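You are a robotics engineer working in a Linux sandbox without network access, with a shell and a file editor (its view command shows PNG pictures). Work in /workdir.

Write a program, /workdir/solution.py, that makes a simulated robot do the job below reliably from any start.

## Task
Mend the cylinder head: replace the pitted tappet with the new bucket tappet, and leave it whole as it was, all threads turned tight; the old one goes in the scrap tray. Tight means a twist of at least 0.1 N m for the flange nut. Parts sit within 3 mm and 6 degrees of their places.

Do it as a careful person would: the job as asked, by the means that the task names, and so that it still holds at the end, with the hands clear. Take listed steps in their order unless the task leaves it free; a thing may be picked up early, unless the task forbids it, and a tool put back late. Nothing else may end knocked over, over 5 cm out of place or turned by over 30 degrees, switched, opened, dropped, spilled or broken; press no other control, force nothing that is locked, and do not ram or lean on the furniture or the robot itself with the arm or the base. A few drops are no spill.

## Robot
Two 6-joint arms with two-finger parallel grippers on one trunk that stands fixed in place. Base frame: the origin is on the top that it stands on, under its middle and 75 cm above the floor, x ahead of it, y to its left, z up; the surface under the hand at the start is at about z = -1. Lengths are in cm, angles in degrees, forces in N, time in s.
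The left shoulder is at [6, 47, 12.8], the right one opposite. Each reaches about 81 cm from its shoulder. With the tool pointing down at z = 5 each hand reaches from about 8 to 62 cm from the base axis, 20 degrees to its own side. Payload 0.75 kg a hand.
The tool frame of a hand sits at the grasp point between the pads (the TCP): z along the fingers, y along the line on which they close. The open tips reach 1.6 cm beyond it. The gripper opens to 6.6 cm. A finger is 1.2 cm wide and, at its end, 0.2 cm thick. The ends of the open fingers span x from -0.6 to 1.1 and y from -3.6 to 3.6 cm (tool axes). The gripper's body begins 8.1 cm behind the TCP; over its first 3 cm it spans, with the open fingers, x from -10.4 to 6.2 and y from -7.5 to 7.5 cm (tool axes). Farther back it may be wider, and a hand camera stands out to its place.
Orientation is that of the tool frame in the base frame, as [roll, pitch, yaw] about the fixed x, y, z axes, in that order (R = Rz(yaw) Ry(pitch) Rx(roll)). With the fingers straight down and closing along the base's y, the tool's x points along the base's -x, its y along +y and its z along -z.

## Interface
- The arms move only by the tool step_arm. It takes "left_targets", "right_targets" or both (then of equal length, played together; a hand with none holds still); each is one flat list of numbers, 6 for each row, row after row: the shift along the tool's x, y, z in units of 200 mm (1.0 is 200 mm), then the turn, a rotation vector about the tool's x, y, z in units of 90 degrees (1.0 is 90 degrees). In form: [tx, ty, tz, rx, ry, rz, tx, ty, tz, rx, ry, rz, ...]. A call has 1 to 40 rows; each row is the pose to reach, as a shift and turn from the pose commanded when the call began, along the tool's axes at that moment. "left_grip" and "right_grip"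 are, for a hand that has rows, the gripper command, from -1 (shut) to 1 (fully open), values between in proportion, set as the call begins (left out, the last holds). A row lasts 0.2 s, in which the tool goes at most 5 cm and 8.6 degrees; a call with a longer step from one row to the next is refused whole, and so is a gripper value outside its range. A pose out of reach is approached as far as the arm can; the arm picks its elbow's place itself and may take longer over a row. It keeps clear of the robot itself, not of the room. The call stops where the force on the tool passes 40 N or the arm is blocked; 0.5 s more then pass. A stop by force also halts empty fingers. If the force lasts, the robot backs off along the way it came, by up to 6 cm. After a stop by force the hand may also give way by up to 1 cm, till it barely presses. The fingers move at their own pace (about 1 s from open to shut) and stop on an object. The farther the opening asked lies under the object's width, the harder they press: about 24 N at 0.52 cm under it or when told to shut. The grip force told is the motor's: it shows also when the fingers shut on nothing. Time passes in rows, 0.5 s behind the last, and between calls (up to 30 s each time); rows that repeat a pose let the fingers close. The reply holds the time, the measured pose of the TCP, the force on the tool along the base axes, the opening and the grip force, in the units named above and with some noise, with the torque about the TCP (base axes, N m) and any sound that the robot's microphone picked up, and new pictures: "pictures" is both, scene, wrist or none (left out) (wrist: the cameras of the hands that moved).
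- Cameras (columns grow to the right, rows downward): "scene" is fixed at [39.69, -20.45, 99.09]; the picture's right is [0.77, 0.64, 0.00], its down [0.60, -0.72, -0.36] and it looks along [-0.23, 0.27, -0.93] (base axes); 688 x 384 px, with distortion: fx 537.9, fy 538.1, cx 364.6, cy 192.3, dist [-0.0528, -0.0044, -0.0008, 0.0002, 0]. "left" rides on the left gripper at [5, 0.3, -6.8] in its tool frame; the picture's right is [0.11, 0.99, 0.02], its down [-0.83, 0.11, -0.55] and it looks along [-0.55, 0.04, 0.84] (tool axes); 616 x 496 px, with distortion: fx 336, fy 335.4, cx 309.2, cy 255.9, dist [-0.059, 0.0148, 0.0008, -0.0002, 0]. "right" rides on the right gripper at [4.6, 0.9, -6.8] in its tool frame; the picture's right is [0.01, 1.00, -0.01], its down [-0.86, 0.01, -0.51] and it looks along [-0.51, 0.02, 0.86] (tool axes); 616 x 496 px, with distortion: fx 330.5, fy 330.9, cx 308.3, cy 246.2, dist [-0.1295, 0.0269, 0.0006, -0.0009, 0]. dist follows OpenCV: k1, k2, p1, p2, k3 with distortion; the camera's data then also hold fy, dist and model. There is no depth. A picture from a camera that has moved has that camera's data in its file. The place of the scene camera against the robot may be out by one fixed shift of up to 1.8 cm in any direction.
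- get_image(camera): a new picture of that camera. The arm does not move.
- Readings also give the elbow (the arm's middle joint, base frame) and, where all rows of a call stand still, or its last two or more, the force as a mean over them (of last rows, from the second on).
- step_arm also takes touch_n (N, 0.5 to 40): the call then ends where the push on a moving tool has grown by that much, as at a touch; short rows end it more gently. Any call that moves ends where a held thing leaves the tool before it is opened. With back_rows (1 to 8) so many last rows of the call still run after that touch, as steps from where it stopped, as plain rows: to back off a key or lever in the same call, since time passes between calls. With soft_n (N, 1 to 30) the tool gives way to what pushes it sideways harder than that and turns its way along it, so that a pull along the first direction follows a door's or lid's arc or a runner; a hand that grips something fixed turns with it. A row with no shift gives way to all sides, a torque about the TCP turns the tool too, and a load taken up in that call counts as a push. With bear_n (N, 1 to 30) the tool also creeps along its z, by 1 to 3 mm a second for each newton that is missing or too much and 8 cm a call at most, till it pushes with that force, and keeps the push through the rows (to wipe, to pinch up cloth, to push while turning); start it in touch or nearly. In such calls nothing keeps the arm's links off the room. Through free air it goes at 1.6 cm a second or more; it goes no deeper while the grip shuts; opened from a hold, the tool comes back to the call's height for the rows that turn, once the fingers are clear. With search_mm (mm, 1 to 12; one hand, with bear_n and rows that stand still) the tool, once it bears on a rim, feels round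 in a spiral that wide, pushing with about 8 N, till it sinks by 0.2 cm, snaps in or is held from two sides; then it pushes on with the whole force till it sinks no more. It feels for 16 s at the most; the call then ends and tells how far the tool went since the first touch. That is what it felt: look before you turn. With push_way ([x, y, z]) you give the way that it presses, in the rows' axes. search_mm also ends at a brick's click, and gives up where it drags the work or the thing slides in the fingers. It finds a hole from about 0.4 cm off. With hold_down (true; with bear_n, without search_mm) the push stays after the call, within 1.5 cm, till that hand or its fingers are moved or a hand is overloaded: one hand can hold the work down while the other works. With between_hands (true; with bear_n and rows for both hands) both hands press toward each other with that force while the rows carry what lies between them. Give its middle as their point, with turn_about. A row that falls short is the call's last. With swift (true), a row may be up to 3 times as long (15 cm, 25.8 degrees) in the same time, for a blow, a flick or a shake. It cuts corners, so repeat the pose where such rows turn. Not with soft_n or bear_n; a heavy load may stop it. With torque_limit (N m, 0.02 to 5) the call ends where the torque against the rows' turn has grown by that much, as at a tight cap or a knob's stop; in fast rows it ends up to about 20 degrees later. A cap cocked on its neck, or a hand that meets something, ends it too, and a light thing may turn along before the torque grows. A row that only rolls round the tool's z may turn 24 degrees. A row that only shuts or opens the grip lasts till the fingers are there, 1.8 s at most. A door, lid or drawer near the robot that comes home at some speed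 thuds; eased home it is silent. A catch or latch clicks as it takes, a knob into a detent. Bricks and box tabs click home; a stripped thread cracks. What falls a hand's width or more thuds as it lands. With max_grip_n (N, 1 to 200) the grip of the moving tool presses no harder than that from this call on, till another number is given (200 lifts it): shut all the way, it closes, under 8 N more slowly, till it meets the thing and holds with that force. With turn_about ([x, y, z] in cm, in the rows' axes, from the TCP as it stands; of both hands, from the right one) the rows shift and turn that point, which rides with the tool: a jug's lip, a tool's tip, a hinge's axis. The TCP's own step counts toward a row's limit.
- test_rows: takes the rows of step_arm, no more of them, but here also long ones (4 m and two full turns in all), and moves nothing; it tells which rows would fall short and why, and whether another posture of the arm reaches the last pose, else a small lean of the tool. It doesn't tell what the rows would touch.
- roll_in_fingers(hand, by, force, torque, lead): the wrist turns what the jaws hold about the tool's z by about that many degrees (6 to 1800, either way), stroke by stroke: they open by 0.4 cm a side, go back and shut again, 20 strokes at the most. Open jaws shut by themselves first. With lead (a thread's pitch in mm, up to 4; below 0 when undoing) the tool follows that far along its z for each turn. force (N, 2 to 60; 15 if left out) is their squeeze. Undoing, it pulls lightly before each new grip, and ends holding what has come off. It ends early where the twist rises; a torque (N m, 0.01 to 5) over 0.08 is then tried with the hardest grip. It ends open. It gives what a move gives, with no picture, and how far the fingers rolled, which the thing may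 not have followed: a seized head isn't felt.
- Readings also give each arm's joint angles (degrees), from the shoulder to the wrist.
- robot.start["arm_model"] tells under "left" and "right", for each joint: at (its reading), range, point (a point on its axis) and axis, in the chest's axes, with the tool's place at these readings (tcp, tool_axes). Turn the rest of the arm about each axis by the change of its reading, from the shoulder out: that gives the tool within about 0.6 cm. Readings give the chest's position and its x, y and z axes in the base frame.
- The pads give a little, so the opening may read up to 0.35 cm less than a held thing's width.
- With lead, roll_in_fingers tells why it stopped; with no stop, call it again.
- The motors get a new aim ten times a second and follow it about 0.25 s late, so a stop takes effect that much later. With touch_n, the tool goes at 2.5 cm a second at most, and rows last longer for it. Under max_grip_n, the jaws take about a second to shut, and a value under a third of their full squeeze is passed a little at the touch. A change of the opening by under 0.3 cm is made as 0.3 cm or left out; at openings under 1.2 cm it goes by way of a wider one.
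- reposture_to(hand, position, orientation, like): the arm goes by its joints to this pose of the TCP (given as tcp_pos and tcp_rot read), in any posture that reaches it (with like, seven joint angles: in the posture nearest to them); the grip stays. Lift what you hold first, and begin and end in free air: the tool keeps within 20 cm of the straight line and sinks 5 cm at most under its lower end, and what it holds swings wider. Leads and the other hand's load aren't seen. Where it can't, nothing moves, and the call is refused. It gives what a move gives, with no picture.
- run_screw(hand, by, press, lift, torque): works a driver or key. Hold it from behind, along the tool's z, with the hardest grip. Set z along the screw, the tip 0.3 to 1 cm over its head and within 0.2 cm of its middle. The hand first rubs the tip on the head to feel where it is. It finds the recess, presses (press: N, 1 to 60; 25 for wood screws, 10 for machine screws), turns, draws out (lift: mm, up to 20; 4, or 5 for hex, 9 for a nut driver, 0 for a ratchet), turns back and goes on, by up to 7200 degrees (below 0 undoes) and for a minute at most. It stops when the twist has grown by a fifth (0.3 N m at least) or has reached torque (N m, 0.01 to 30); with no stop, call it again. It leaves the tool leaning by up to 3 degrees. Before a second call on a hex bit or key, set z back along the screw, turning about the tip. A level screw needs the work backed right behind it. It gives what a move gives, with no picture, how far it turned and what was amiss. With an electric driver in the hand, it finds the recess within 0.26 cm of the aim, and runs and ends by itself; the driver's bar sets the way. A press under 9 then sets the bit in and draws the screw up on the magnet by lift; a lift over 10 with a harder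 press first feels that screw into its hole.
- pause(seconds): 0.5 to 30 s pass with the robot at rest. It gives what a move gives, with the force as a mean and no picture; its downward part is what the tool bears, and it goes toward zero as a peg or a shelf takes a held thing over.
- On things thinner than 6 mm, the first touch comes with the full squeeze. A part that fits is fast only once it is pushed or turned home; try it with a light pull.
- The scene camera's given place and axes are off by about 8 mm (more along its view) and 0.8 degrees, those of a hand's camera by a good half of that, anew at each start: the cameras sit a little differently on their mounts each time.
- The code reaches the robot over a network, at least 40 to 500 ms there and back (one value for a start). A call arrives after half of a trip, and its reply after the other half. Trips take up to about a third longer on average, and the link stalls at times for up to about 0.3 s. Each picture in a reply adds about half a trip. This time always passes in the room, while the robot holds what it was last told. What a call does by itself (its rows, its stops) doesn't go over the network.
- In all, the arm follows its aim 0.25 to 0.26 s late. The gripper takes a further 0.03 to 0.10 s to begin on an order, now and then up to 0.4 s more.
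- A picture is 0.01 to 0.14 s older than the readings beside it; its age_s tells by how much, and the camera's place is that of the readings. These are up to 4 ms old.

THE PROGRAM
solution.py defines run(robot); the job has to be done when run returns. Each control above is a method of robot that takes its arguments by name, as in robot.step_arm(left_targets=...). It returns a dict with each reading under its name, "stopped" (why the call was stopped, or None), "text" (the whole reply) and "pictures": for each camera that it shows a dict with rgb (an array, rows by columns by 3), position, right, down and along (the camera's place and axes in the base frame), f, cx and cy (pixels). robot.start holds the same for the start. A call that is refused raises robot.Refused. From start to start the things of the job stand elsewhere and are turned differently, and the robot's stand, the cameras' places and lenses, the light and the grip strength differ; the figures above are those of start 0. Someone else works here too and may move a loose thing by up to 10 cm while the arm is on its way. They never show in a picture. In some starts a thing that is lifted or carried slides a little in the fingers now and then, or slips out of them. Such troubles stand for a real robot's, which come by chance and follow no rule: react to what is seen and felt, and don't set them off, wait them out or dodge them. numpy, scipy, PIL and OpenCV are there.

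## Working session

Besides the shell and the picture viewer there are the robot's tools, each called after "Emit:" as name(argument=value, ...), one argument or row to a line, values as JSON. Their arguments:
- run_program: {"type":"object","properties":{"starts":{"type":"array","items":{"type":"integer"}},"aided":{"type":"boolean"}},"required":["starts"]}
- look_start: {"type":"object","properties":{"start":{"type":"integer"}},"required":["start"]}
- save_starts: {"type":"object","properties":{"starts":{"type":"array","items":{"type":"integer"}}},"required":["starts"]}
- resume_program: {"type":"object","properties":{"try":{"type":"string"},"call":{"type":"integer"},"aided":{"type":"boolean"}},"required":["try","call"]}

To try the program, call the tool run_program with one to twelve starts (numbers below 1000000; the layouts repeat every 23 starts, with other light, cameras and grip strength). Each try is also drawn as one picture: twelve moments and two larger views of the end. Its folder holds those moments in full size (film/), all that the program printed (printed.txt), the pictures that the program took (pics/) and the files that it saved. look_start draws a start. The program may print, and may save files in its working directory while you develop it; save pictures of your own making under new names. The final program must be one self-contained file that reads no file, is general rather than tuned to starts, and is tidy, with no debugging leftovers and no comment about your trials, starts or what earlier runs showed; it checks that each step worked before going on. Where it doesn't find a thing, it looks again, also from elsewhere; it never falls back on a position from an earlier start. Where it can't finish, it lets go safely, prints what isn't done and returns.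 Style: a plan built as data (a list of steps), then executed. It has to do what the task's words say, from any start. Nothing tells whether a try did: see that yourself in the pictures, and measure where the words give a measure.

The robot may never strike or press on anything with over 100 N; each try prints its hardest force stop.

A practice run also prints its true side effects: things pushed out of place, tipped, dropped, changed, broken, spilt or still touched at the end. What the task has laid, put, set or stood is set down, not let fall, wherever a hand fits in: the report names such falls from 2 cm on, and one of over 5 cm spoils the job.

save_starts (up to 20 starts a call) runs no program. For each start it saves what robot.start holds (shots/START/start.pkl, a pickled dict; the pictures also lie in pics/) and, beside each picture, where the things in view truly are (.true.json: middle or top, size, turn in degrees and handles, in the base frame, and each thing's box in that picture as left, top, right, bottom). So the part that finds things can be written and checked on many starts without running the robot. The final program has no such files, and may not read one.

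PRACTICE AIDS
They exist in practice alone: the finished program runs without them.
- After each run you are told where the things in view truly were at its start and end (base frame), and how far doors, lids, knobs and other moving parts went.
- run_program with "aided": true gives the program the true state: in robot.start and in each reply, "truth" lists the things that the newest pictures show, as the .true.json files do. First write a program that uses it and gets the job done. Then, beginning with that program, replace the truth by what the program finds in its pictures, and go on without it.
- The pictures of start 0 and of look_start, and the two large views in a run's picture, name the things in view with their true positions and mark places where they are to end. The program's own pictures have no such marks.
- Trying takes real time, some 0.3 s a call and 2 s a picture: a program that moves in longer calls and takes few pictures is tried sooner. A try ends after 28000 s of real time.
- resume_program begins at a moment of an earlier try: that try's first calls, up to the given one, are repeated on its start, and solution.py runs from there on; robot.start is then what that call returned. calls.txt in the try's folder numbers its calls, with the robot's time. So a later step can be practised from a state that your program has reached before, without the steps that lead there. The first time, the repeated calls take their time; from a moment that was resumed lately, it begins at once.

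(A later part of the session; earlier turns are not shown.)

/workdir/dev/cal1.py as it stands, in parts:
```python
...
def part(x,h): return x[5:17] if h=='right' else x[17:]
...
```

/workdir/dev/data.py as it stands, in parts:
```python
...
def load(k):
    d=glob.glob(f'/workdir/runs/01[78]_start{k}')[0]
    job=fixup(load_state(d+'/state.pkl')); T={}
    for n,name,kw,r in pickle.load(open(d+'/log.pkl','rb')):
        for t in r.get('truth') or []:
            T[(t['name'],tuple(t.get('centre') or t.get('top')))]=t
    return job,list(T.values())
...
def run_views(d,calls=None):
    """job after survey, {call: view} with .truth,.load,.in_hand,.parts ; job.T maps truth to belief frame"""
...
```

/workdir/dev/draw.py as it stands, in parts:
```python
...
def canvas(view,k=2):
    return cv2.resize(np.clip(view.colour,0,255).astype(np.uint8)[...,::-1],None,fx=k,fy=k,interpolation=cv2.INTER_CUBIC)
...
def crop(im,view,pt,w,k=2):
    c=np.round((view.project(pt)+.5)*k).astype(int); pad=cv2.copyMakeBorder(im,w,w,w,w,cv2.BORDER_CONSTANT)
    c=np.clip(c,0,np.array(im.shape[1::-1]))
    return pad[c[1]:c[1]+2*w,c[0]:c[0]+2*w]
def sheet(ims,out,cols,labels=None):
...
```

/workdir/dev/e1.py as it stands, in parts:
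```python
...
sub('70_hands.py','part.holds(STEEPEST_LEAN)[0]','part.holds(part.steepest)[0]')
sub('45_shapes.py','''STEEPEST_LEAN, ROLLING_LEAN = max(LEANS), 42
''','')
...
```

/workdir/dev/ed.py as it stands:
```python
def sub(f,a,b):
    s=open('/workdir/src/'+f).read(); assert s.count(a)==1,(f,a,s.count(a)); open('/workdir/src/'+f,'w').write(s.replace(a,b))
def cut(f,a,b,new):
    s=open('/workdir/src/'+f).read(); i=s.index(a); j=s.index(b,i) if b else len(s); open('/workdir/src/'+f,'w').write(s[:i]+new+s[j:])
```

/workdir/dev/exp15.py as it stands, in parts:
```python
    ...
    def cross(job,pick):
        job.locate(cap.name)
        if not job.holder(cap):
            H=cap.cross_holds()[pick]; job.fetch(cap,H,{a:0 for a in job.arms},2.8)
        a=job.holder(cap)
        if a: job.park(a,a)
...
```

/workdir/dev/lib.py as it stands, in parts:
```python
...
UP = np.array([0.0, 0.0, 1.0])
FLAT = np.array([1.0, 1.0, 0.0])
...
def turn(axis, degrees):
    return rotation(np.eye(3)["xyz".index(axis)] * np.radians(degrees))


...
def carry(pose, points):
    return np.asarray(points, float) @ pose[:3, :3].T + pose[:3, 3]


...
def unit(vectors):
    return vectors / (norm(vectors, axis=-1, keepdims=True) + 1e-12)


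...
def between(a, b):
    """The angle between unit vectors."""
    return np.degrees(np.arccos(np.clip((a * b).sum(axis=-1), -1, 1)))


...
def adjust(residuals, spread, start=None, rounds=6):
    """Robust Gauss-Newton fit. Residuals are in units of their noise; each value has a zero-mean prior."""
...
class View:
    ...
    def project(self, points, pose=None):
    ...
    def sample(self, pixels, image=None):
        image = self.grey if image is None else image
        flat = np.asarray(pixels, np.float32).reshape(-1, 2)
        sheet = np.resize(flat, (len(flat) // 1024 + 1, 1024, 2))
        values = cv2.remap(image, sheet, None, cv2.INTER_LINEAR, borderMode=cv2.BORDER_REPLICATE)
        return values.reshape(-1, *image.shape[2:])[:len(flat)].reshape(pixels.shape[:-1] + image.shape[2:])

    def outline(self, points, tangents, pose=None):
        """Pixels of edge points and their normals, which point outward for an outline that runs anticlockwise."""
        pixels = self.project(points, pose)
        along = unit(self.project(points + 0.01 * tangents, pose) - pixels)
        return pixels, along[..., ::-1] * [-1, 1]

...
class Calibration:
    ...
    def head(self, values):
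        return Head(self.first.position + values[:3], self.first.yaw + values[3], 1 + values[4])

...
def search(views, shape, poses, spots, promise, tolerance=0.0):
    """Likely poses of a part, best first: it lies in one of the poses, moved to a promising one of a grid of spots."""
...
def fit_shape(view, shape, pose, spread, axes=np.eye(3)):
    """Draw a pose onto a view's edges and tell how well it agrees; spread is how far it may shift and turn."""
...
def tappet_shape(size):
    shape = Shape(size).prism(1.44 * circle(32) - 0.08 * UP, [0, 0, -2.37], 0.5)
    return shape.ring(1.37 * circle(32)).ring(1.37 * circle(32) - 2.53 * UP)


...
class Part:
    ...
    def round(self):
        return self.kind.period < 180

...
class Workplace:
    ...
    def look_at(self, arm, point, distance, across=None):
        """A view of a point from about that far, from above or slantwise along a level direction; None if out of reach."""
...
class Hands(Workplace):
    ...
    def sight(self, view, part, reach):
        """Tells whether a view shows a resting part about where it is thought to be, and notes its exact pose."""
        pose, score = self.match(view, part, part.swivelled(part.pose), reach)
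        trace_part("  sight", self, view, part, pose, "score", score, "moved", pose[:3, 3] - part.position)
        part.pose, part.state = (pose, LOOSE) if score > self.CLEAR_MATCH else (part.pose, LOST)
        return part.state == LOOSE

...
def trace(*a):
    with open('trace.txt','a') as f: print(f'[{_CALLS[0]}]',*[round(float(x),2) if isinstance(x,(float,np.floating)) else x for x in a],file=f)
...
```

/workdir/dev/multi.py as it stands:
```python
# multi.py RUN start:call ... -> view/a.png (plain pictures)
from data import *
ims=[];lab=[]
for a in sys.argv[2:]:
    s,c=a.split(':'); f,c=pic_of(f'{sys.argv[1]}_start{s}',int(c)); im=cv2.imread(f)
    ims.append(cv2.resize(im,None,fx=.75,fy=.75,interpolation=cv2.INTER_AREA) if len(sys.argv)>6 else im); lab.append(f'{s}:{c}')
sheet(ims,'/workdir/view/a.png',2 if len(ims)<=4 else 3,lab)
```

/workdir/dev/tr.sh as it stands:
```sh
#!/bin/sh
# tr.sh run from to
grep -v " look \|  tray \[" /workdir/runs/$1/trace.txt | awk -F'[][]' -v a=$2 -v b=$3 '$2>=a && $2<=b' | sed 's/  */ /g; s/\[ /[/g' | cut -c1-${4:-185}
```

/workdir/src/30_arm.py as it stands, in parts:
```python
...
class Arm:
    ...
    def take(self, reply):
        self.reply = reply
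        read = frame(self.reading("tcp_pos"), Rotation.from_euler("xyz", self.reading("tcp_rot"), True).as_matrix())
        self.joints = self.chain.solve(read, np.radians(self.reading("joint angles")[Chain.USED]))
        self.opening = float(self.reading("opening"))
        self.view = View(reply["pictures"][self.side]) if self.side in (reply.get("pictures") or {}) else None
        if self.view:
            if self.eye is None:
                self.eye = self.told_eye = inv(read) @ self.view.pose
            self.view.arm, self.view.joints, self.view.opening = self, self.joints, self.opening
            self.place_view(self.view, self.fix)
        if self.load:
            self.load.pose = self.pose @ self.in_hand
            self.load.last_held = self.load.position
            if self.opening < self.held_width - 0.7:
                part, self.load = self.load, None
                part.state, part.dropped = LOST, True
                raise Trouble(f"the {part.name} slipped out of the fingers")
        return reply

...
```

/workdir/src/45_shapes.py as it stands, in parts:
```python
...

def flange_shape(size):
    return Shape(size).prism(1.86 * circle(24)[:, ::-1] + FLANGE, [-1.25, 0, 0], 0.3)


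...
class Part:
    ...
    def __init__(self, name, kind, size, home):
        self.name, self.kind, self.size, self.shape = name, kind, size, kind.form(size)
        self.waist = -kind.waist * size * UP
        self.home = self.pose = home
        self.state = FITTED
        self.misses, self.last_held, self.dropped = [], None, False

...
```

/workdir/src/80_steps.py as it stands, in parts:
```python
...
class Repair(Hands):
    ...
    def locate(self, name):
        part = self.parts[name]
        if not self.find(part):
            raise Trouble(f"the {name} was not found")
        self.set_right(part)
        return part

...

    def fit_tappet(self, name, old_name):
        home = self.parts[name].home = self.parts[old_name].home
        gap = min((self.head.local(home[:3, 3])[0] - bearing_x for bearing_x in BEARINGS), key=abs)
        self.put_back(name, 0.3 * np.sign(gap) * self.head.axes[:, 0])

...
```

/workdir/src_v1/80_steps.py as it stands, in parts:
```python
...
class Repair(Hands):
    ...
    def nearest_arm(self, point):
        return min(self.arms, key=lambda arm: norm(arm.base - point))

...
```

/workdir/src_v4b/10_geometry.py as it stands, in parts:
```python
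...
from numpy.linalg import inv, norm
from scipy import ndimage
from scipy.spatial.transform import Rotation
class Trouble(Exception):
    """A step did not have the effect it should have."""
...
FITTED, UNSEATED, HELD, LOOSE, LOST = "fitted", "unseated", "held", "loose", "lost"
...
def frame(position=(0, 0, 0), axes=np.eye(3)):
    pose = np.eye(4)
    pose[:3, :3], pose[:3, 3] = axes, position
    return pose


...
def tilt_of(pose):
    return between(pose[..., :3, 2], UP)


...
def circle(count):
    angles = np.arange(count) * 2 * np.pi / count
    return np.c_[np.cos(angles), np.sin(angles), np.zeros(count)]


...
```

```bash
cd /workdir && sh dev/tr.sh 032_start58 289 341 170 | grep -v "candidate\|recognise"; sed -n '318,324p' runs/032_start58/raw.txt | cut -c1-260; cd dev; python3 multi.py 032 58:317 58:322 68:308 68:321 68:311 68:324
```

```text
[291] TROUBLE the new tappet slipped out of the fingers
[291] STEP scrap new tappet
[291] route left [20.43 28.02 20.02] 60.0 cost 0.04 top 20.02 14
[292] route left [10.56 28.71 8.04] 0.0 cost 0.05 top 19.84 17
[293] route left [8.71 29.67 9.01] 140.0 cost 0.21 top 21.13 55
[295] verdict new tappet at [7.46 29.59 1.54] tilt 0.0 ERR [-0.05 -0. -0.24] ttilt 0 scores [(0, 74, 0.86), (90, -18, 0.3), (90, -19, 0.3)]
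[295] fetch new tappet left cost 0.31 yaw -82.21 lean 5.0
[295] route left [7.51 29.23 7.64] -82.21 cost 0.26 top 22.64 43
[297] sight new tappet at [7.41 29.68 1.54] tilt 0.0 ERR [0.12 -0.03 -0.23] ttilt 0 score 0.78 moved [-0.05 0.09 0. ]
[298] sight new tappet at [7.44 29.67 1.54] tilt 0.0 ERR [0.1 -0.01 -0.23] ttilt 0 score 0.75 moved [0.03 -0.01 -0. ]
[300] hold new tappet at [7.45 29.68 1.48] tilt 0.9 ERR [0.1 0. -0.18] ttilt 0 score 0.71 slid [0.01 0. 0.06] [-0.5 -0.59 -0.05]
[301] tray_pose left [6.5 27. 0.06] 0.27
[301] route left [5.99 24.05 18.23] -80.0 cost 0.14 top 18.23 9
[302] TROUBLE the new tappet slipped out of the fingers
[302] STEP scrap new tappet
[303] route left [2.63 21.15 8.04] -120.0 cost 0.02 top 19.01 14
[304] route left [2.55 24.47 8.62] -40.0 cost 0.06 top 14.07 29
[305] verdict new tappet at [5.03 23.54 1.47] tilt 0.0 ERR [-0.08 0.03 -0.16] ttilt 0 scores [(0, 76, 0.85), (90, -29, 0.24), (90, -30, 0.24)]
[305] fetch new tappet left cost 0.23 yaw -147.23 lean 0.0
[305] route left [4.78 23.38 7.59] -147.23 cost 0.05 top 14.59 31
[306] sight new tappet at [5.1 23.5 1.53] tilt 0.0 ERR [0.06 0.07 -0.23] ttilt 0 score 0.79 moved [0.07 -0.04 0.06]
[307] sight new tappet at [5.12 23.49 1.55] tilt 0.0 ERR [0.08 0.08 -0.25] ttilt 0 score 0.83 moved [0.02 -0. 0.02]
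[310] hold new tappet at [5.07 23.58 1.52] tilt 0.2 ERR [0.08 -0.02 -0.22] ttilt 0 score 0.74 slid [-0. 0.02 0.03] [-0.33 0.11 -0.09]
[311] tray_pose left [6.5 27. 0.06] 0.27
[311] route left [3.69 25.97 18.23] -140.0 cost 0.08 top 18.23 8
[312] tray_pose left [6.5 27. 0.06] 0.27
[312] hold new tappet at [3.93 26.22 15.77] tilt 0.4 ERR [-0.09 -0.06 -0.18] ttilt 0 score 0.66 slid [-0.03 -0.01 0.06] [0.21 0.32 0.08]
[312] tray_pose left [6.5 27. 0.06] 0.27
[312] route left [9.47 27.78 10.54] -95.24 cost 0.12 top 17.95 14
[315] TROUBLE the new tappet slipped out of the fingers
[315] STEP scrap new tappet
[315] route left [8.09 27.65 20.42] -100.0 cost 0.01 top 20.42 8
[316] route left [6.12 25.1 8.49] -100.0 cost 0.05 top 20.57 8
[317] route left [4.57 26.71 8.75] -20.0 cost 0.09 top 15.47 28
[318] verdict new tappet at [7.29 26.93 1.48] tilt 90.0 ERR [0.06 0.02 -0.01] ttilt 90 scores [(0, -8, 0.36), (90, 5, 0.42), (90, 6, 0.43)]
[318] route left [6.71 31.07 7.64] -80.0 cost 0.16 top 20.64 32
[319] route left [4.22 32.27 8.37] 40.0 cost 0.27 top 28.0 36
[320] SHORT [-0.38 0.23 -2.01] None
[321] SHORT [-0.35 0.22 -2. ] None
[322] SHORT [-0.35 0.21 -2. ] None
[322] TROUBLE the left hand does not get where it should
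[322] STEP scrap new tappet
[322] route left [13.58 28.3 20.01] 20.0 cost 0.17 top 23.37 21
[323] route left [7.56 25.31 8.68] 60.0 cost 0.06 top 19.79 16
[324] route left [4.8 26.03 8.86] 0.0 cost 0.08 top 13.65 22
[325] verdict new tappet at [7.31 26.88 1.69] tilt 90.0 ERR [-0.05 -0.01 -0.19] ttilt 90 scores [(0, -5, 0.37), (90, 51, 0.65), (90, 50, 0.65)]
[325] fetch new tappet left cost 0.29 yaw -159.07 lean 57.0
[325] route left [6.49 26.57 6.49] -159.07 cost 0.14 top 13.49 38
[326] sight new tappet at [7.34 26.88 1.66] tilt 90.0 ERR [0.08 0.02 -0.14] ttilt 90 score 0.57 moved [0.03 -0.02 -0.03]
[327] sight new tappet at [7.32 26.91 1.63] tilt 90.0 ERR [0.06 -0.02 -0.12] ttilt 90 score 0.57 moved [-0.02 0.04 -0.02]
[329] hold new tappet at [7.33 26.88 1.63] tilt 90.0 ERR [0.06 0.02 -0.12] ttilt 90 score 0.68 slid [-0. 0.01 0.01] [0.17 0.02 0.04]
[330] tray_pose left [6.5 27. 0.06] 0.28
[330] route left [0.58 25.93 17.47] -160.0 cost 0.1 top 17.47 9
[331] tray_pose left [6.5 27. 0.06] 0.28
[331] hold new tappet at [1.12 26.18 16.22] tilt 66.8 ERR [-0.18 -0.1 -0.06] ttilt 67 score 0.64 slid [-0.03 -0.03 0.05] [0.11 -0.38 -0.07]
[331] tray_pose left [6.5 27. 0.06] 0.27
[331] route left [6.1 27.1 3.89] -9.97 cost 0.27 top 17.29 39
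[334] press [0.03 -0.25 -0.1 ] [-3.4 2.6 22.8] None
[337] route left [3.32 27.59 8.04] -180.0 cost 0.14 top 15.48 43
[339] route left [3.31 26.83 8.62] -20.0 cost 0.05 top 13.05 37
[340] verdict new tappet at [6.1 26.77 1.37] tilt 0.0 ERR [-0.18 0.02 -0. ] ttilt 0 scores [(0, 75, 0.85), (90, -18, 0.29), (90, -16, 0.31)]
[340] TEST None
[340] route left [24. 36. 28.] 0.0 cost 0.04 top 28.0 15
[341] END cpu 103.16
318 step_arm left {'left_grip': 1.0, 'pictures': 'wrist'} 816.6 [5.06, 27.09, 8.68] [177.8, 25.2, 157.1] [0.0, 0.3, 7.3] [0.27, -0.18, 0.19] 6.6 0.1 None []
319 step_arm left {'left_grip': 1.0, 'pictures': 'wrist'} 826.3 [7.0, 31.68, 7.52] [-179.7, -21.3, 97.8] [1.9, 0.1, 6.3] [0.35, -0.05, -0.01] 6.6 0.0 None []
320 step_arm left {'left_grip': 1.0, 'pictures': 'wrist'} 840.1 [5.08, 32.5, 10.29] [178.0, 24.6, -143.4] [0.6, 0.2, 6.2] [0.32, -0.06, 0.09] 6.6 0.0 None ["left hand out of reach, approached as far as the arm can: row 35 (row 35: the arm would meet the robot'
321 step_arm left {'left_grip': 1.0, 'pictures': 'wrist'} 841.2 [5.05, 32.51, 10.28] [178.2, 24.7, -143.2] [1.3, -0.7, 6.4] [0.31, -0.05, 0.07] 6.6 0.0 None ["left hand out of reach, approached as far as the arm can: row 2 (row 2: the arm would meet the robot'
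322 step_arm left {'left_grip': 1.0, 'pictures': 'wrist'} 842.3 [5.05, 32.52, 10.28] [178.2, 24.7, -143.2] [0.2, -0.6, 7.9] [0.33, -0.02, 0.1] 6.6 0.0 None ["left hand out of reach, approached as far as the arm can: row 2 (row 2: the arm would meet the robot's
323 step_arm left {'left_grip': 1.0, 'pictures': 'wrist'} 849.3 [13.6, 28.86, 19.45] [178.7, -20.8, -161.6] [-0.2, 0.4, 6.1] [0.25, 0.23, -0.05] 6.6 0.1 None []
324 step_arm left {'left_grip': 1.0, 'pictures': 'wrist'} 855.6 [8.02, 25.94, 8.48] [-179.9, 13.5, -122.0] [-0.1, -1.0, 6.2] [0.37, 0.06, 0.06] 6.6 0.0 None []
```

View /workdir/view/a.png

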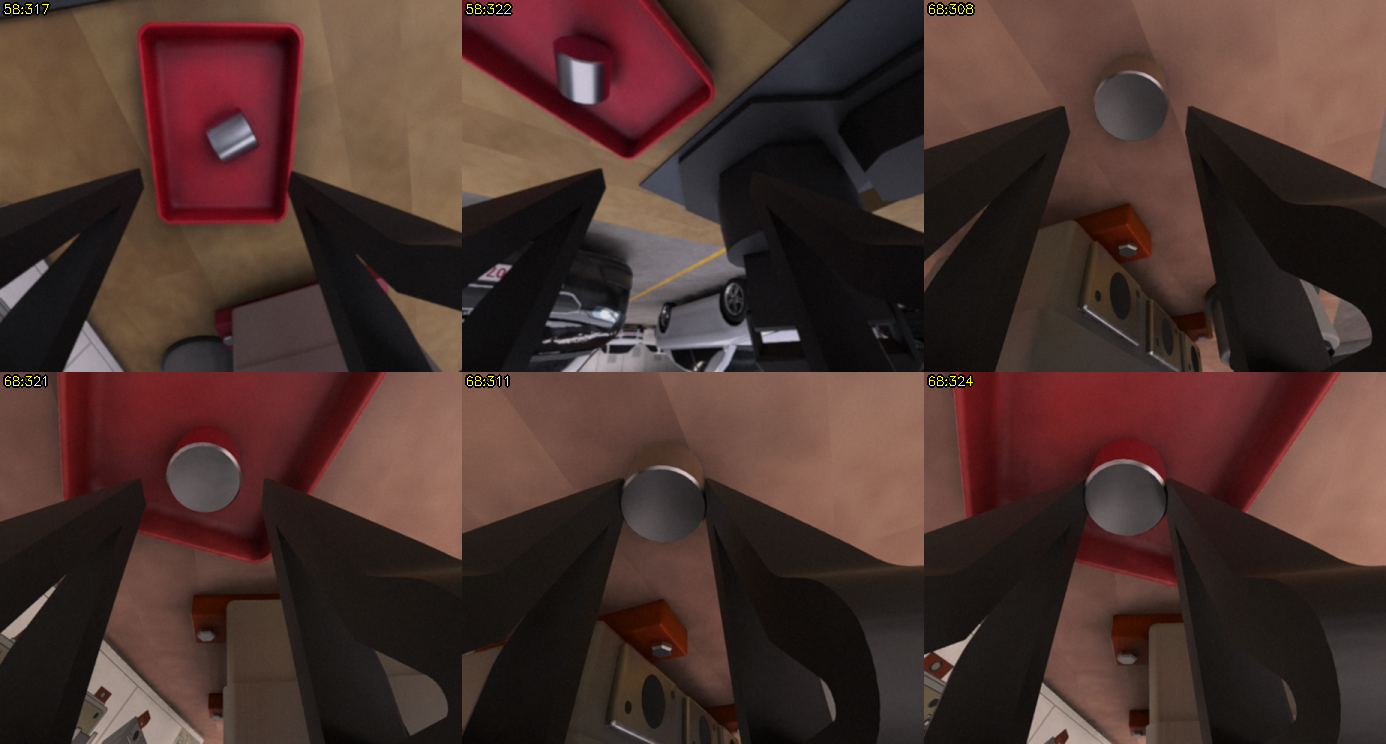

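```bash
cd /workdir && grep -H "slipped out" runs/02[1256]_start*/trace.txt | sed 's/runs.//; s/.trace.txt//; s/TROUBLE the//; s/slipped out of the fingers//' | tr '\n' ';'; echo; grep -H "hold new tappet\|sight new tappet" runs/0[23]*_start*/trace.txt | grep -o "^runs/[0-9]*_start[0-9]*\|ttilt [0-9]*" | paste - - 2>/dev/null | head -0; python3 - <<'EOF'
import re,glob,collections
C=collections.defaultdict(lambda:[0,0])
for f in sorted(glob.glob('/workdir/runs/0[23]*_start*/trace.txt')):
    for l in open(f):
        if 'hold new tappet' in l:
            m=re.search(r'ttilt (\d+)',l)
            if m:
                t=int(m.group(1))
                if t<35: C[f.split('/')[3]][0]+=1
                if t>145: C[f.split('/')[3]][1]+=1
print({k:v for k,v in C.items() if v[1]}, len(C))
EOF
cat dev/draw.py; cat src/20_view.py; du -sh runs; ls runs/026_start35/pics | wc -l
```

```text
021_start0:[263]  first bearing cap ;021_start0:[334]  camshaft ;022_start13:[551]  third nut ;022_start17:[397]  new tappet ;025_start27:[280]  camshaft ;025_start29:[339]  camshaft ;025_start30:[504]  second nut ;025_start32:[456]  first bearing cap ;025_start33:[236]  first bearing cap ;025_start33:[360]  second bearing cap ;026_start32:[312]  pitted tappet ;026_start35:[370]  second bearing cap ;026_start36:[277]  second bearing cap ;
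{'024_start0': [1, 2], '024_start18': [1, 1], '024_start3': [1, 1], '027_start53': [2, 12], '028_start61': [6, 9], '028_start67': [7, 4], '032_start68': [2, 5]} 72
import sys; sys.path.insert(0,'/workdir/dev')
from lib import *
import lib
def canvas(view,k=2):
    return cv2.resize(np.clip(view.colour,0,255).astype(np.uint8)[...,::-1],None,fx=k,fy=k,interpolation=cv2.INTER_CUBIC)
def dots(im,view,pts,col=(0,255,0),k=2,r=1):
    for p in view.project(np.reshape(pts,(-1,3))):
        if view.holds(p): cv2.circle(im,tuple(np.round(((p+.5)*k-.5)*16).astype(int)),int(r*16),col,-1,cv2.LINE_AA,4)
def crop(im,view,pt,w,k=2):
    c=np.round((view.project(pt)+.5)*k).astype(int); pad=cv2.copyMakeBorder(im,w,w,w,w,cv2.BORDER_CONSTANT)
    c=np.clip(c,0,np.array(im.shape[1::-1]))
    return pad[c[1]:c[1]+2*w,c[0]:c[0]+2*w]
def sheet(ims,out,cols,labels=None):
    h=max(i.shape[0] for i in ims);w=max(i.shape[1] for i in ims);rows=-(-len(ims)//cols)
    S=np.zeros((rows*h,cols*w,3),np.uint8)
    for n,i in enumerate(ims):
        if i.ndim==2: i=cv2.cvtColor(i,cv2.COLOR_GRAY2BGR)
        y,x=n//cols*h,n%cols*w; S[y:y+i.shape[0],x:x+i.shape[1]]=i
        if labels: 
            cv2.putText(S,str(labels[n]),(x+3,y+13),0,.42,(0,0,0),3); cv2.putText(S,str(labels[n]),(x+3,y+13),0,.42,(0,255,255),1)
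    cv2.imwrite(out,S)
# ---------------------------------------------------------------------------------------------------- pictures

class View:
    """A picture with the pose of its camera."""

    def __init__(self, picture):
        self.colour = cv2.GaussianBlur(picture["rgb"].astype(np.float32), (0, 0), 0.7)
        self.grey = self.colour.mean(axis=2)
        self.focal = np.array([picture["f"], picture.get("fy", picture["f"])])
        self.centre = np.array([picture["cx"], picture["cy"]])
        self.lens = np.array(picture.get("dist", np.zeros(5)), float)
        axes = Rotation.from_matrix(np.c_[picture["right"], picture["down"], picture["along"]]).as_matrix()
        self.pose = frame(picture["position"], axes)
        self.covered = np.zeros(self.grey.shape, np.uint8)
        self.arm = self.joints = self.tool = self.opening = self.head = None

    def project(self, points, pose=None):
        pose = self.pose if pose is None else pose
        local = (np.asarray(points, float) - pose[:3, 3]) @ pose[:3, :3]
        x, y = np.moveaxis(local[..., :2] / np.maximum(local[..., 2:], 0.01), -1, 0)
        r2 = np.minimum(x * x + y * y, 2.5)
        k1, k2, p1, p2, k3 = self.lens
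        gain = 1 + r2 * (k1 + r2 * (k2 + r2 * k3)) + 2 * p1 * y + 2 * p2 * x
        bent = np.stack([x * gain + p2 * r2, y * gain + p1 * r2], axis=-1)
        return np.where((r2 < 2.5)[..., None], bent * self.focal + self.centre, -999.0)

    def rays(self, pixels):
        pixels = np.asarray(pixels, float)
        matrix = np.array([[self.focal[0], 0, self.centre[0]], [0, self.focal[1], self.centre[1]], [0, 0, 1]])
        flat = cv2.undistortPointsIter(pixels.reshape(-1, 1, 2), matrix, self.lens, None, None,
                                       (cv2.TERM_CRITERIA_COUNT, 20, 0))[:, 0]
        return (np.c_[flat, np.ones(len(flat))] @ self.pose[:3, :3].T).reshape(pixels.shape[:-1] + (3,))

    def on_level(self, pixels, height):
        rays = self.rays(pixels)
        return self.pose[:3, 3] + rays * (height - self.pose[2, 3]) / np.minimum(rays[..., 2:], -1e-3)

    def holds(self, pixels, margin=2):
        return ((pixels >= margin) & (pixels <= np.array(self.grey.shape[::-1]) - 1 - margin)).all(axis=-1)

    def sample(self, pixels, image=None):
        image = self.grey if image is None else image
        flat = np.asarray(pixels, np.float32).reshape(-1, 2)
        sheet = np.resize(flat, (len(flat) // 1024 + 1, 1024, 2))
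        values = cv2.remap(image, sheet, None, cv2.INTER_LINEAR, borderMode=cv2.BORDER_REPLICATE)
        return values.reshape(-1, *image.shape[2:])[:len(flat)].reshape(pixels.shape[:-1] + image.shape[2:])

    def outline(self, points, tangents, pose=None):
        """Pixels of edge points and their normals, which point outward for an outline that runs anticlockwise."""
        pixels = self.project(points, pose)
        along = unit(self.project(points + 0.01 * tangents, pose) - pixels)
        return pixels, along[..., ::-1] * [-1, 1]

    def edges(self, pixels, normals, reach, sign=0):
        """The strongest edge along each normal (sign 1: lighter outside, 0: any change of colour), and its strength."""
        steps = np.arange(-reach - 1, reach + 1.01, 0.5)
        lines = pixels[:, None] + steps[:, None] * normals[:, None]
        along = normals[:, None, ::-1] * [1, -1]
        profile = self.sample(np.array([lines - along, lines, lines + along]), self.colour).mean(axis=0)
        slope = profile[:, 2:] - profile[:, :-2]
        slope = sign * slope.mean(axis=2) if sign else np.sqrt((slope ** 2).mean(axis=2))
        best = slope[:, 1:-1].argmax(axis=1) + 1
        before, peak, after = (slope[np.arange(len(best)), best + k] for k in (-1, 0, 1))
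        bend = np.minimum(before - 2 * peak + after, -1e-6)
        offset = steps[best + 1] + np.clip(0.25 * (before - after) / bend, -0.5, 0.5)
        return pixels + offset[:, None] * normals, np.where((peak >= before) & (peak >= after), peak, 0.0)

    def edge_maps(self, slack):
        """For each of 12 directions, how clearly an edge with that normal passes within slack pixels."""
        light = np.log(self.colour + 25)
        slopes = cv2.Sobel(light, -1, 1, 0) + 1j * cv2.Sobel(light, -1, 0, 1)
        squared = (slopes ** 2).mean(axis=2)
        power, angle = np.abs(squared), np.angle(squared)
        clarity = power / (0.05 + 0.7 * power + 0.3 * cv2.dilate(power, np.ones((3, 3))))
        spread = cv2.getStructuringElement(cv2.MORPH_ELLIPSE, (2 * slack + 1,) * 2)
        return np.array([cv2.dilate(clarity * np.maximum(0, 3 * np.cos(angle - k * np.pi / 6) - 2), spread)
                         for k in range(12)])

    def cover(self, points):
        """Leave out the pixels within the outline of some points."""
        pixels = self.project(points)
        pixels = pixels[pixels[:, 0] > -999].astype(np.int32)
        if len(pixels):
            cv2.fillConvexPoly(self.covered, cv2.convexHull(pixels), 255)

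    def shows(self, pixels):
        """Whether pixels lie in the picture and clear of the hand."""
        return self.holds(pixels) & (self.sample(pixels, self.covered) == 0)


def dark_discs(view, height, radius):
    """Pixels of the centres of all whole dark discs of about that radius on a level."""
    ground = cv2.morphologyEx(view.grey, cv2.MORPH_CLOSE, np.ones((61, 61), np.uint8))
    dark = (view.grey < 0.55 * ground).astype(np.uint8)
    ring, found = circle(24), []
    for contour in cv2.findContours(dark, cv2.RETR_LIST, cv2.CHAIN_APPROX_NONE)[0]:
        if not 12 <= len(contour) <= 250:
            continue
        rim = view.on_level(contour[:, 0], height)
        centre = (rim.max(axis=0) + rim.min(axis=0)) / 2
        spokes = norm(rim - centre, axis=1)
        size = spokes.mean()
        if not 0.6 * radius < size < 1.3 * radius or spokes.std() > 0.2 * radius:
            continue
        for reach in (3, 2):
            pixels, normals = view.outline(centre + size * ring, np.cross(UP, ring))
            spokes = norm(view.on_level(view.edges(pixels, normals, reach, 1)[0], height) - centre, axis=1)
            fit = np.linalg.lstsq(ring + UP, spokes, rcond=None)[0]
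            centre, size = centre + fit * [1, 1, 0], fit[2]
        rough = np.abs(spokes - (ring + UP) @ fit).max() / size
        inside = view.sample(view.project(centre + 0.45 * size * ring)).max()
        outside = np.percentile(view.sample(view.project(centre + 1.4 * size * ring)), 30)
        if view.holds(pixels).all() and rough < 0.09 and abs(size / radius - 1) < 0.2 and inside < 0.6 * outside:
            found.append(view.project(centre))
    return np.array(found).reshape(-1, 2)


def polyline(corners, spacing, trim=0.12):
    """Points and tangents along straight edges, kept off the corners."""
    points, tangents = [], []
    for a, b in zip(corners[:-1], corners[1:]):
        parts = np.linspace(trim, 1 - trim, max(3, round(norm(b - a) / spacing)))
        points.append(a + parts[:, None] * (b - a))
        tangents.append(np.tile(unit(b - a), (len(parts), 1)))
    return np.vstack(points), np.vstack(tangents)


8.6G	runs
272
```

```bash
cd /workdir/dev && cat > cham.py <<'EOF'
from data import *
import re
out=[]
for f in sorted(glob.glob('/workdir/runs/0[23]*_start*/trace.txt')):
    d=f.split('/')[3]
    if int(d[:3])<24: continue
    C={}
    for l in open(f):
        m=re.search(r'^\[(\d+)\] +(hold|sight) new tappet.*ttilt (\d+)',l)
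        if m and not 35<int(m.group(3))<145: C[int(m.group(1))]=(m.group(2),int(m.group(3))>90)
    if not C: continue
    try: job,V=run_views(d,list(C))
    except Exception as e: print(d,repr(e)); continue
    sh=tappet_shape(job.head.size)
    for c,v in V.items():
        pose=v.tool@v.in_hand if C[c][0]=='hold' else v.parts['new tappet'][0]
        pose,s=fit_shape(v,sh,pose,[.2,.2,.1,1,1,1],v.tool[:3,:3])
        px=view_px=v.project(pose[:3,3]); 
        v.arm=None; v.reply=v.truth=v.parts=None; v.colour=v.colour.astype(np.float16); v.grey=v.grey.astype(np.float16)
        out.append((d,c,*C[c],job.head.size,pose,s,v))
pickle.dump(out,open('/tmp/cham.pkl','wb')); print(len(out))
EOF
cd /tmp && time PYTHONPATH=/workdir/dev python3 /workdir/dev/cham.py; ls -la /tmp/cham.pkl; cat > /tmp/t.py <<'EOF'
from data import *
D=pickle.load(open('/tmp/cham.pkl','rb'))
runs=sorted({d[0] for d in D if d[3]}); ims=[];lab=[]
for r in runs:
  for flip in (0,1):
    sel=[d for d in D if d[0]==r and d[2]=='hold' and d[3]==flip]; sel=(sel[:1]+sel[-1:])
    for d,c,k,f,size,pose,s,v in sel:
        v.colour=v.colour.astype(np.float32); ims.append(crop(canvas(v,2),v,pose[:3,3],150)[:200]); lab.append(f'{d} {c} {f} {s:.2f}')
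sheet(ims,'/workdir/view/a.png',4,lab)
EOF
PYTHONPATH=/workdir/dev python3 /tmp/t.py
```

```text
Traceback (most recent call last):
  File "/workdir/dev/cham.py", line 1, in <module>
    from data import *
  File "/workdir/dev/data.py", line 1, in <module>
    from draw import *
  File "/workdir/dev/draw.py", line 2, in <module>
    from lib import *
  File "/workdir/dev/lib.py", line 11, in <module>
    import cv2
ModuleNotFoundError: No module named 'cv2'

real	0m0.155s
user	0m0.091s
sys	0m0.029s
ls: cannot access '/tmp/cham.pkl': No such file or directory
Traceback (most recent call last):
  File "/tmp/t.py", line 1, in <module>
    from data import *
  File "/workdir/dev/data.py", line 1, in <module>
    from draw import *
  File "/workdir/dev/draw.py", line 2, in <module>
    from lib import *
  File "/workdir/dev/lib.py", line 11, in <module>
    import cv2
ModuleNotFoundError: No module named 'cv2'
```

View /workdir/view/a.png

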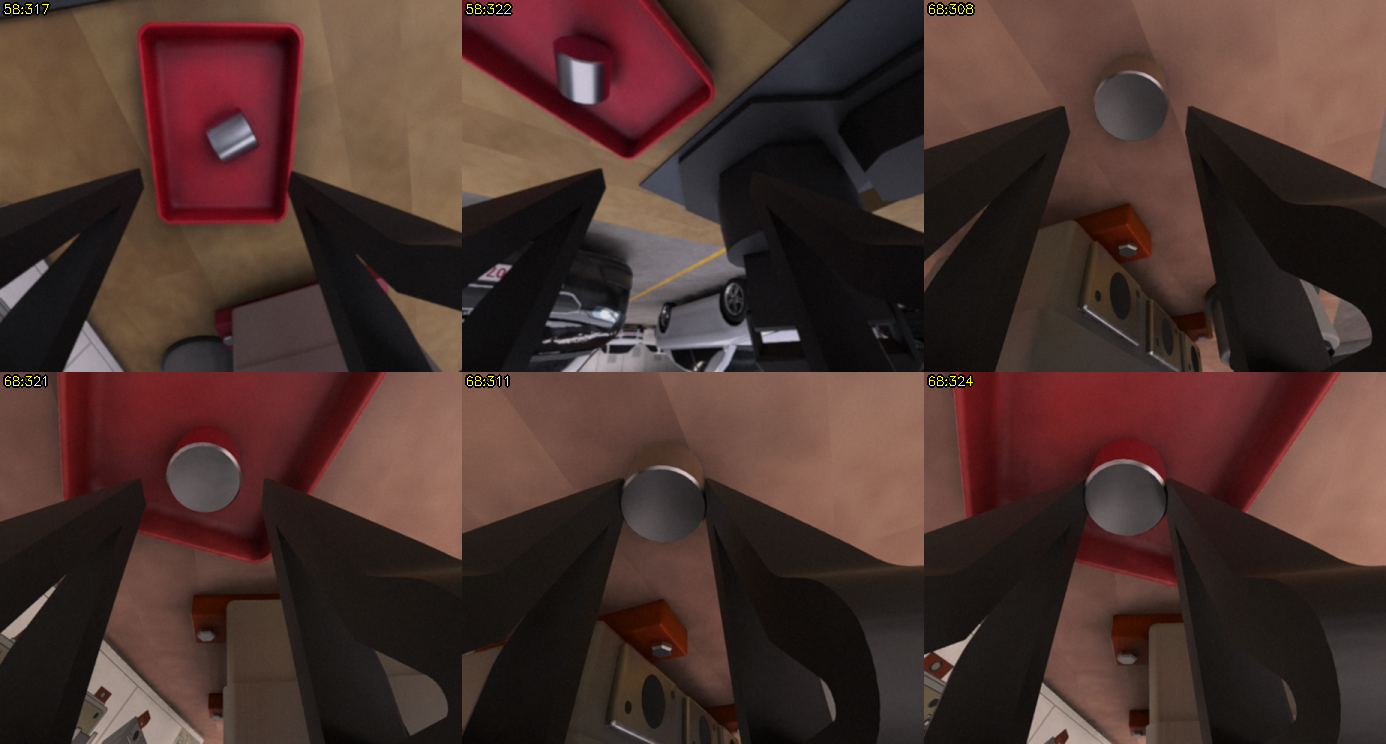

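```bash
cd /workdir/dev && time python3 cham.py; ls -la /tmp/cham.pkl; cp /tmp/t.py cham2.py; python3 cham2.py
```

```text
512
-rw-r--r-- 1 agent agent 1408432884 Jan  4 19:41 /tmp/cham.pkl
real	0m44.590s
user	0m40.217s
sys	0m3.540s
```

View /workdir/view/a.png

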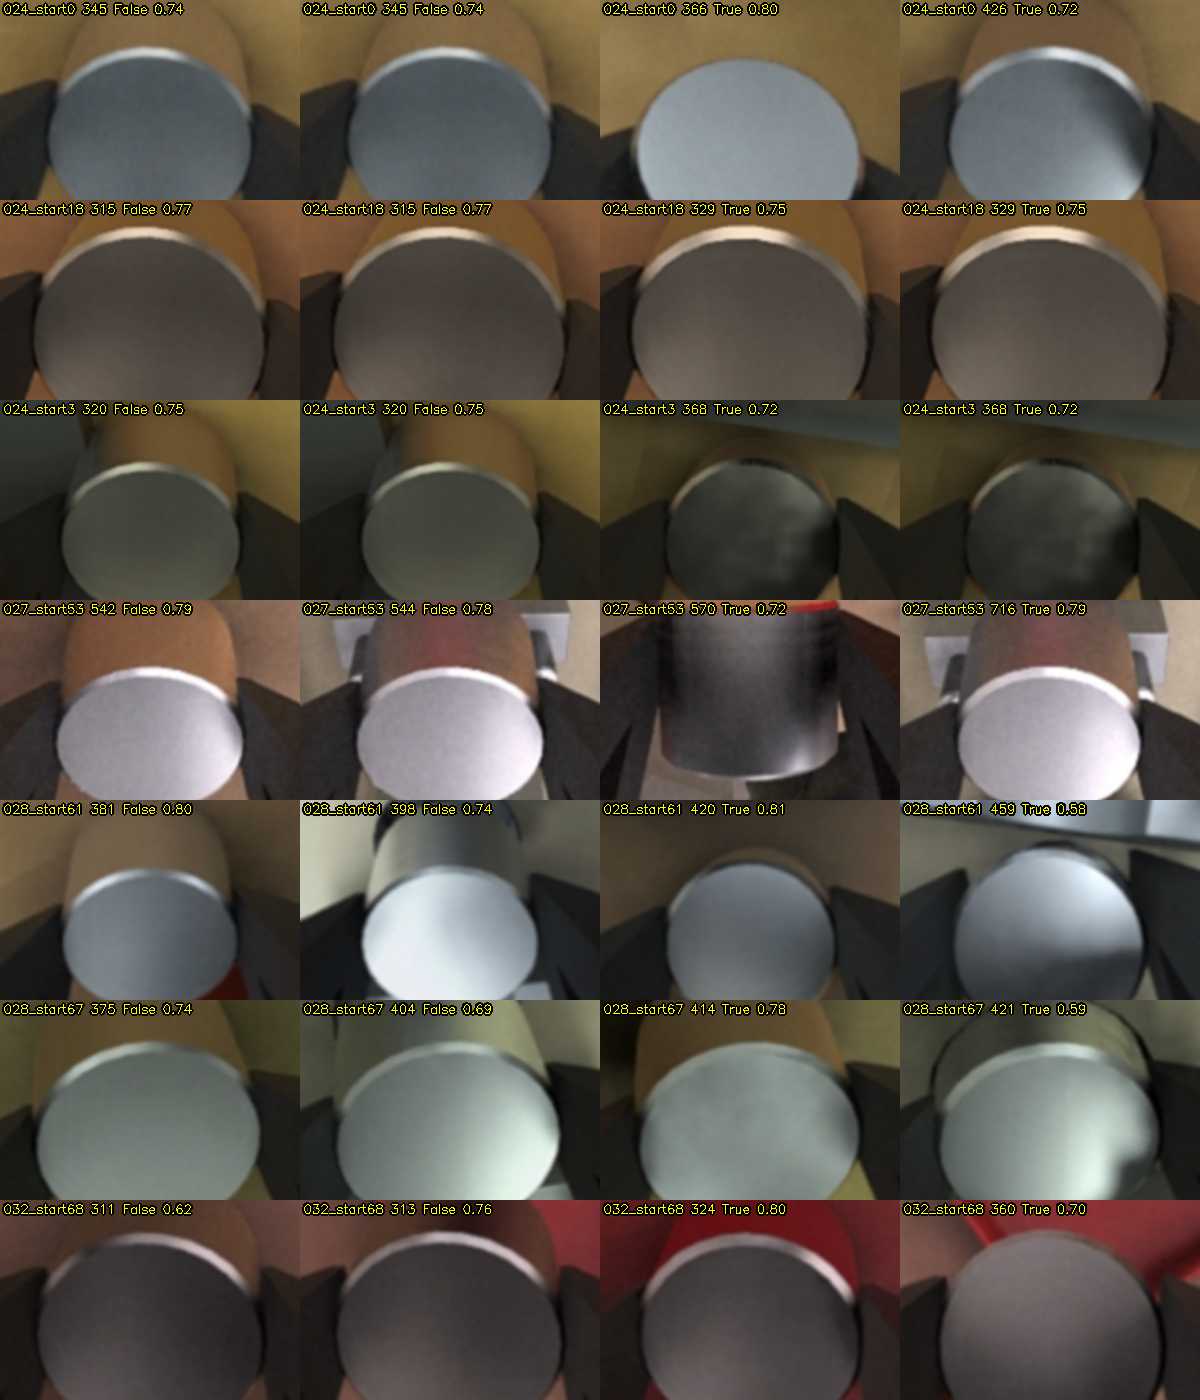

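```bash
cd /workdir/dev && cat > cham3.py <<'EOF'
from data import *
from scipy.special import erf
D=pickle.load(open('/tmp/cham.pkl','rb'))
def chamfer(view,pose,size):
    eye=carry(inv(pose),view.pose[:3,3])
    spokes=np.array([turn('z',a)@unit(eye*FLAT) for a in range(-54,55,2)])
    inner=view.project(carry(pose,size*(1.36*spokes))); outer=view.project(carry(pose,size*(1.46*spokes-0.1*UP)))
    normals=view.outline(carry(pose,size*1.36*spokes),np.cross(UP,spokes)@pose[:3,:3].T)[1]
    wide=((outer-inner)*normals).sum(1)[:,None]
    steps=np.arange(-7,7.1,1.0)
    prof=view.sample(((inner+outer)/2)[:,None]+steps[:,None]*normals[:,None],view.colour)
    along=np.linspace(-1,1,len(spokes))[:,None]
    def res(v):
        mid=v[0]+v[1]*along+v[2]*along**2; half=wide*(.9+v[3])/2
        B=np.stack([1+0*mid*steps,steps+0*mid]+[erf((steps-mid+s*half)/(1.7+v[4])) for s in(-1,1)],-1)
        return (prof-B@np.linalg.pinv(B)@prof).ravel()/3
    v=adjust(res,[2,2,2,.3,.5],rounds=8)
    r=res(v); J=np.array([(res(v+1e-3*e)-r)/1e-3 for e in np.eye(5)]); sd=np.sqrt(inv(J@J.T+1e-6*np.eye(5))[3,3])*r.std()
    return .9+v[3],sd,1.7+v[4],between(unit(eye),UP),v[0]
R=[]
for d,c,k,f,size,pose,s,v in D:
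    v.colour=v.colour.astype(np.float32); R.append((d,c,k,f,s,*chamfer(v,pose,size))); v.colour=None
pickle.dump(R,open('/tmp/chamR.pkl','wb'))
for k in('hold','sight'):
    for f in(0,1):
        A=np.array([r[5:] for r in R if r[2]==k and r[3]==f and 22<r[8]<60]); 
        for lim in(1,.01,.005):
            a=A[A[:,1]<lim]; print(k,f,lim,len(a),np.percentile(a[:,0],[0,2,10,25,50,75,90,98,100]))
EOF
time python3 cham3.py
```

```text
hold 0 1 239 [-1.94  0.45  0.76  0.79  0.81  0.84  0.91  1.1   2.09]
hold 0 0.01 223 [0.39 0.59 0.77 0.79 0.81 0.84 0.89 0.99 1.15]
hold 0 0.005 182 [0.69 0.75 0.78 0.79 0.81 0.84 0.88 0.93 1.15]
hold 1 1 19 [0.64 0.73 0.9  0.98 1.03 1.06 1.06 1.19 1.26]
hold 1 0.01 17 [0.89 0.9  0.95 0.99 1.03 1.05 1.06 1.07 1.07]
hold 1 0.005 17 [0.89 0.9  0.95 0.99 1.03 1.05 1.06 1.07 1.07]
sight 0 1 105 [0.39 0.7  0.76 0.78 0.81 0.85 0.9  1.32 2.46]
sight 0 0.01 94 [0.73 0.75 0.76 0.78 0.81 0.84 0.89 0.97 1.13]
sight 0 0.005 73 [0.75 0.76 0.77 0.78 0.8  0.83 0.88 0.91 0.94]
sight 1 1 14 [0.96 0.96 0.97 0.99 1.02 1.05 1.07 1.26 1.32]
sight 1 0.01 14 [0.96 0.96 0.97 0.99 1.02 1.05 1.07 1.26 1.32]
sight 1 0.005 12 [0.96 0.96 0.96 1.   1.02 1.05 1.06 1.07 1.07]
real	0m11.250s
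user	0m10.267s
sys	0m0.662s
```

```bash
cd /workdir/dev && cat > /tmp/t.py <<'EOF'
import pickle,numpy as np,collections
R=pickle.load(open('/tmp/chamR.pkl','rb')); G=collections.defaultdict(list)
for r in R:
    if 22<r[8]<60: G[r[0],r[3]].append(r)
o=[]
for k,g in G.items():
    w=np.array([r[5] for r in g]); o.append((np.median(w),k,g))
for m,k,g in sorted(o,key=lambda x:x[0])[-22:]:
    print(k,round(m,2),'blur %.1f'%np.median([r[7] for r in g]),' '.join(f'{r[2][0]}{r[5]:.2f}/{r[6]*1000:.0f}/{r[8]:.0f}' for r in g[:9]))
EOF
python3 /tmp/t.py
```

```text
('024_start18', False) 0.82 blur 1.2 s0.81/2/22 h0.82/1/27
('027_start53', False) 0.82 blur 1.3 s0.80/5/33 s0.82/3/36 h0.84/2/43 h0.82/2/44
('028_start65', False) 0.82 blur 1.5 h0.83/4/26 h0.83/10/26 h0.83/4/27 h0.90/9/25 h0.90/11/26 h0.82/3/25 h0.82/4/25 h0.82/4/26 s0.80/3/26
('025_start23', False) 0.82 blur 1.3 s0.80/2/25 h0.83/2/31 h0.82/2/31 h0.83/2/31 h0.19/78/29
('027_start46', False) 0.82 blur 1.8 s0.79/4/23 h0.76/8/27 h0.76/2/39 s0.91/3/27 h0.90/2/33 h0.87/4/33 h0.86/3/33 h0.48/11/32
('024_start0', False) 0.83 blur 1.5 s0.83/4/26 h0.84/2/31
('024_start8', False) 0.84 blur 1.5 s0.84/2/39 s0.84/1/48 h0.84/1/57
('026_start45', False) 0.84 blur 1.5 s0.81/3/29 s0.85/2/36 h0.84/1/41 h0.86/2/41 h0.82/2/41 h0.85/1/43
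('025_start27', False) 0.84 blur 1.7 h0.80/4/24 h0.81/5/24 h0.84/3/24 h1.05/8/22 h0.99/8/30 h0.84/3/26 h0.84/3/27 h0.94/4/27
('032_start60', False) 0.84 blur 1.4 s0.76/6/23 s0.84/3/29 h0.84/2/34 h0.84/2/34
('027_start47', False) 0.85 blur 1.9 s0.82/6/25 h0.84/3/30 h0.85/5/29 h1.32/13/30 s1.52/23/51
('032_start68', False) 0.86 blur 1.4 s0.87/2/26 h0.85/1/31 h0.86/1/31
('025_start24', False) 0.86 blur 1.9 s0.82/16/23 s0.90/4/28 h0.89/3/33 h0.87/5/32 h0.84/4/33 h0.85/3/30
('028_start58', False) 0.86 blur 1.9 s0.70/15/28 s0.86/6/35 h0.89/2/41 s0.81/9/29 s0.86/6/35 h0.88/3/41 h0.85/4/41 h0.86/6/41 h0.89/3/41
('032_start58', False) 0.88 blur 1.9 s0.85/7/33 s0.90/3/42 h0.91/2/47 h0.90/3/47 h0.83/7/25 s0.83/7/26 h0.84/6/31 h0.92/5/31
('032_start24', False) 0.88 blur 2.0 s0.88/3/23 s0.89/3/28 h0.83/2/33 h0.92/2/33 s0.89/3/23 s0.88/2/28 h0.82/2/33 h0.92/2/33 s0.88/3/24
('028_start64', False) 0.89 blur 1.9 s0.88/9/26 h0.88/4/30 h0.92/6/30 h0.79/7/30 h0.85/7/30 h0.84/6/35 h0.83/7/35 h0.85/4/35 h0.93/2/34
('024_start18', True) 1.0 blur 1.1 s1.01/2/27 h1.00/1/32
('024_start0', True) 1.01 blur 1.5 h0.89/3/30 s0.98/6/22 s1.03/2/28 h1.05/1/32
('027_start53', True) 1.01 blur 1.2 h0.91/3/29 s0.96/1/30 s0.96/1/37 h0.98/1/42 h1.05/2/42 h1.26/14/41 s1.07/4/29 s0.99/2/37 h1.00/2/43
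('028_start67', True) 1.03 blur 1.3 s1.00/2/26 s1.06/2/32 h1.06/4/38 h1.02/2/38 h0.99/2/38 h1.03/2/38
('032_start68', True) 1.06 blur 1.4 s1.07/2/25 h1.07/1/30 h1.06/1/30 s1.05/2/25 h1.06/1/30
```

```bash
cd /workdir && cat > /tmp/e.py <<'EOF'
import sys; sys.path.insert(0,'dev')
from ed import *
sub('45_shapes.py','''def flange_shape(size):''','''def chamfer_width(view, pose, size):
    """How wide the upper chamfer of a tappet is: two blurred steps are fitted to the colours across its near side."""
    def misfit(values):
        middle, half = np.polyval(values[:3], along[:, None]), pixels_per_cm[:, None] * (0.09 + values[3]) / 2
        edges = [special.erf((steps - middle + side * half) / (1.5 + values[4])) for side in (-1, 1)]
        terms = np.stack(np.broadcast_arrays(1, steps, *edges), axis=-1)
        return (colours - terms @ np.linalg.pinv(terms) @ colours).ravel() / 3

    along, steps = np.linspace(-1, 1, 55), np.arange(-7.0, 8.0)
    spokes = np.array([turn("z", 54 * part) @ unit((view.pose - pose)[:3, 3] * FLAT) for part in along])
    points = pose[:3, 3] + size * (1.41 * spokes - 0.05 * UP)
    pixels, normals = view.outline(points, np.cross(UP, spokes))
    pixels_per_cm = ((view.project(points + 0.01 * size * (spokes - UP)) - pixels) * normals).sum(axis=1) / 0.01
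    colours = view.sample(pixels[:, None] + steps[:, None] * normals[:, None], view.colour)
    wider, blur = adjust(misfit, [2, 2, 2, 0.03, 0.5], rounds=8)[3:]
    return 0.09 + wider - 0.007 * blur


def flange_shape(size):''')
sub('10_geometry.py','from scipy import ndimage','from scipy import ndimage, special')
sub('45_shapes.py',"self.misses, self.last_held, self.dropped = [], None, False","""self.misses, self.last_held = [], None
        self.dropped = self.ever_dropped = False""")
sub('30_arm.py',"part.state, part.dropped = LOST, True","part.state, part.dropped, part.ever_dropped = LOST, True, True")
cut('80_steps.py','    def fit_tappet(','        gap = min(','''    def upside_down(self, tappet):
        """A tappet's ends differ only in their chamfers: 0.8 mm at the crown and 1 mm at the foot."""
        widths = []
        for across in circle(8)[:4]:
            view = self.look_at(self.nearest_arm(tappet.position), tappet.position, 13, across)
            if view and self.sight(view, tappet, 0.6):
                widths.append(chamfer_width(view, tappet.pose, tappet.size))
                trace("  chamfer", 10 * widths[-1], between(unit(view.pose[:3, 3] - tappet.position), UP))
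        return len(widths) > 1 and np.median(widths) > 0.092

    def fit_tappet(self, name, old_name):
        new = self.locate(name)
        if new.ever_dropped and new.state == LOOSE and self.upside_down(new):
            new.pose = new.pose @ frame(2 * new.waist, turn("y", 180))
            raise Trouble(f"the {name} stands upside down")
        home = new.home = self.parts[old_name].home
''')
EOF
python3 /tmp/e.py; sh dev/build.sh; cd dev; cat > cham3.py <<'EOF'
from data import *
import collections
D=pickle.load(open('/tmp/cham.pkl','rb')); G=collections.defaultdict(list)
for d,c,k,f,size,pose,s,v in D:
    if tilt_of(pose)>4 or not 24<between(unit((v.pose-pose)[:3,3]),UP)<60: continue
    v.colour=v.colour.astype(np.float32); G[d,f].append(10*chamfer_width(v,pose,size)); v.colour=None
for f in(0,1):
    print(f,np.percentile(sum([g for k,g in G.items() if k[1]==f],[]),[0,2,10,50,90,98,100]),np.sort([np.median(g) for k,g in G.items() if k[1]==f]))
EOF
python3 cham3.py
```

```text
0 [0.14 0.54 0.77 0.82 0.87 1.1  1.92] [0.73 0.76 0.78 0.79 0.79 0.8  0.81 0.81 0.81 0.81 0.81 0.81 0.81 0.81 0.81 0.82 0.82 0.82 0.82 0.82 0.82 0.82 0.82 0.82 0.83 0.83 0.83 0.83 0.83 0.84 0.84 0.84 0.84 0.84 0.85 0.85 0.85 0.85 0.85
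 0.86 0.87]
1 [0.58 0.79 0.99 1.04 1.08 1.2  1.34] [1.03 1.03 1.04 1.05 1.07]
```

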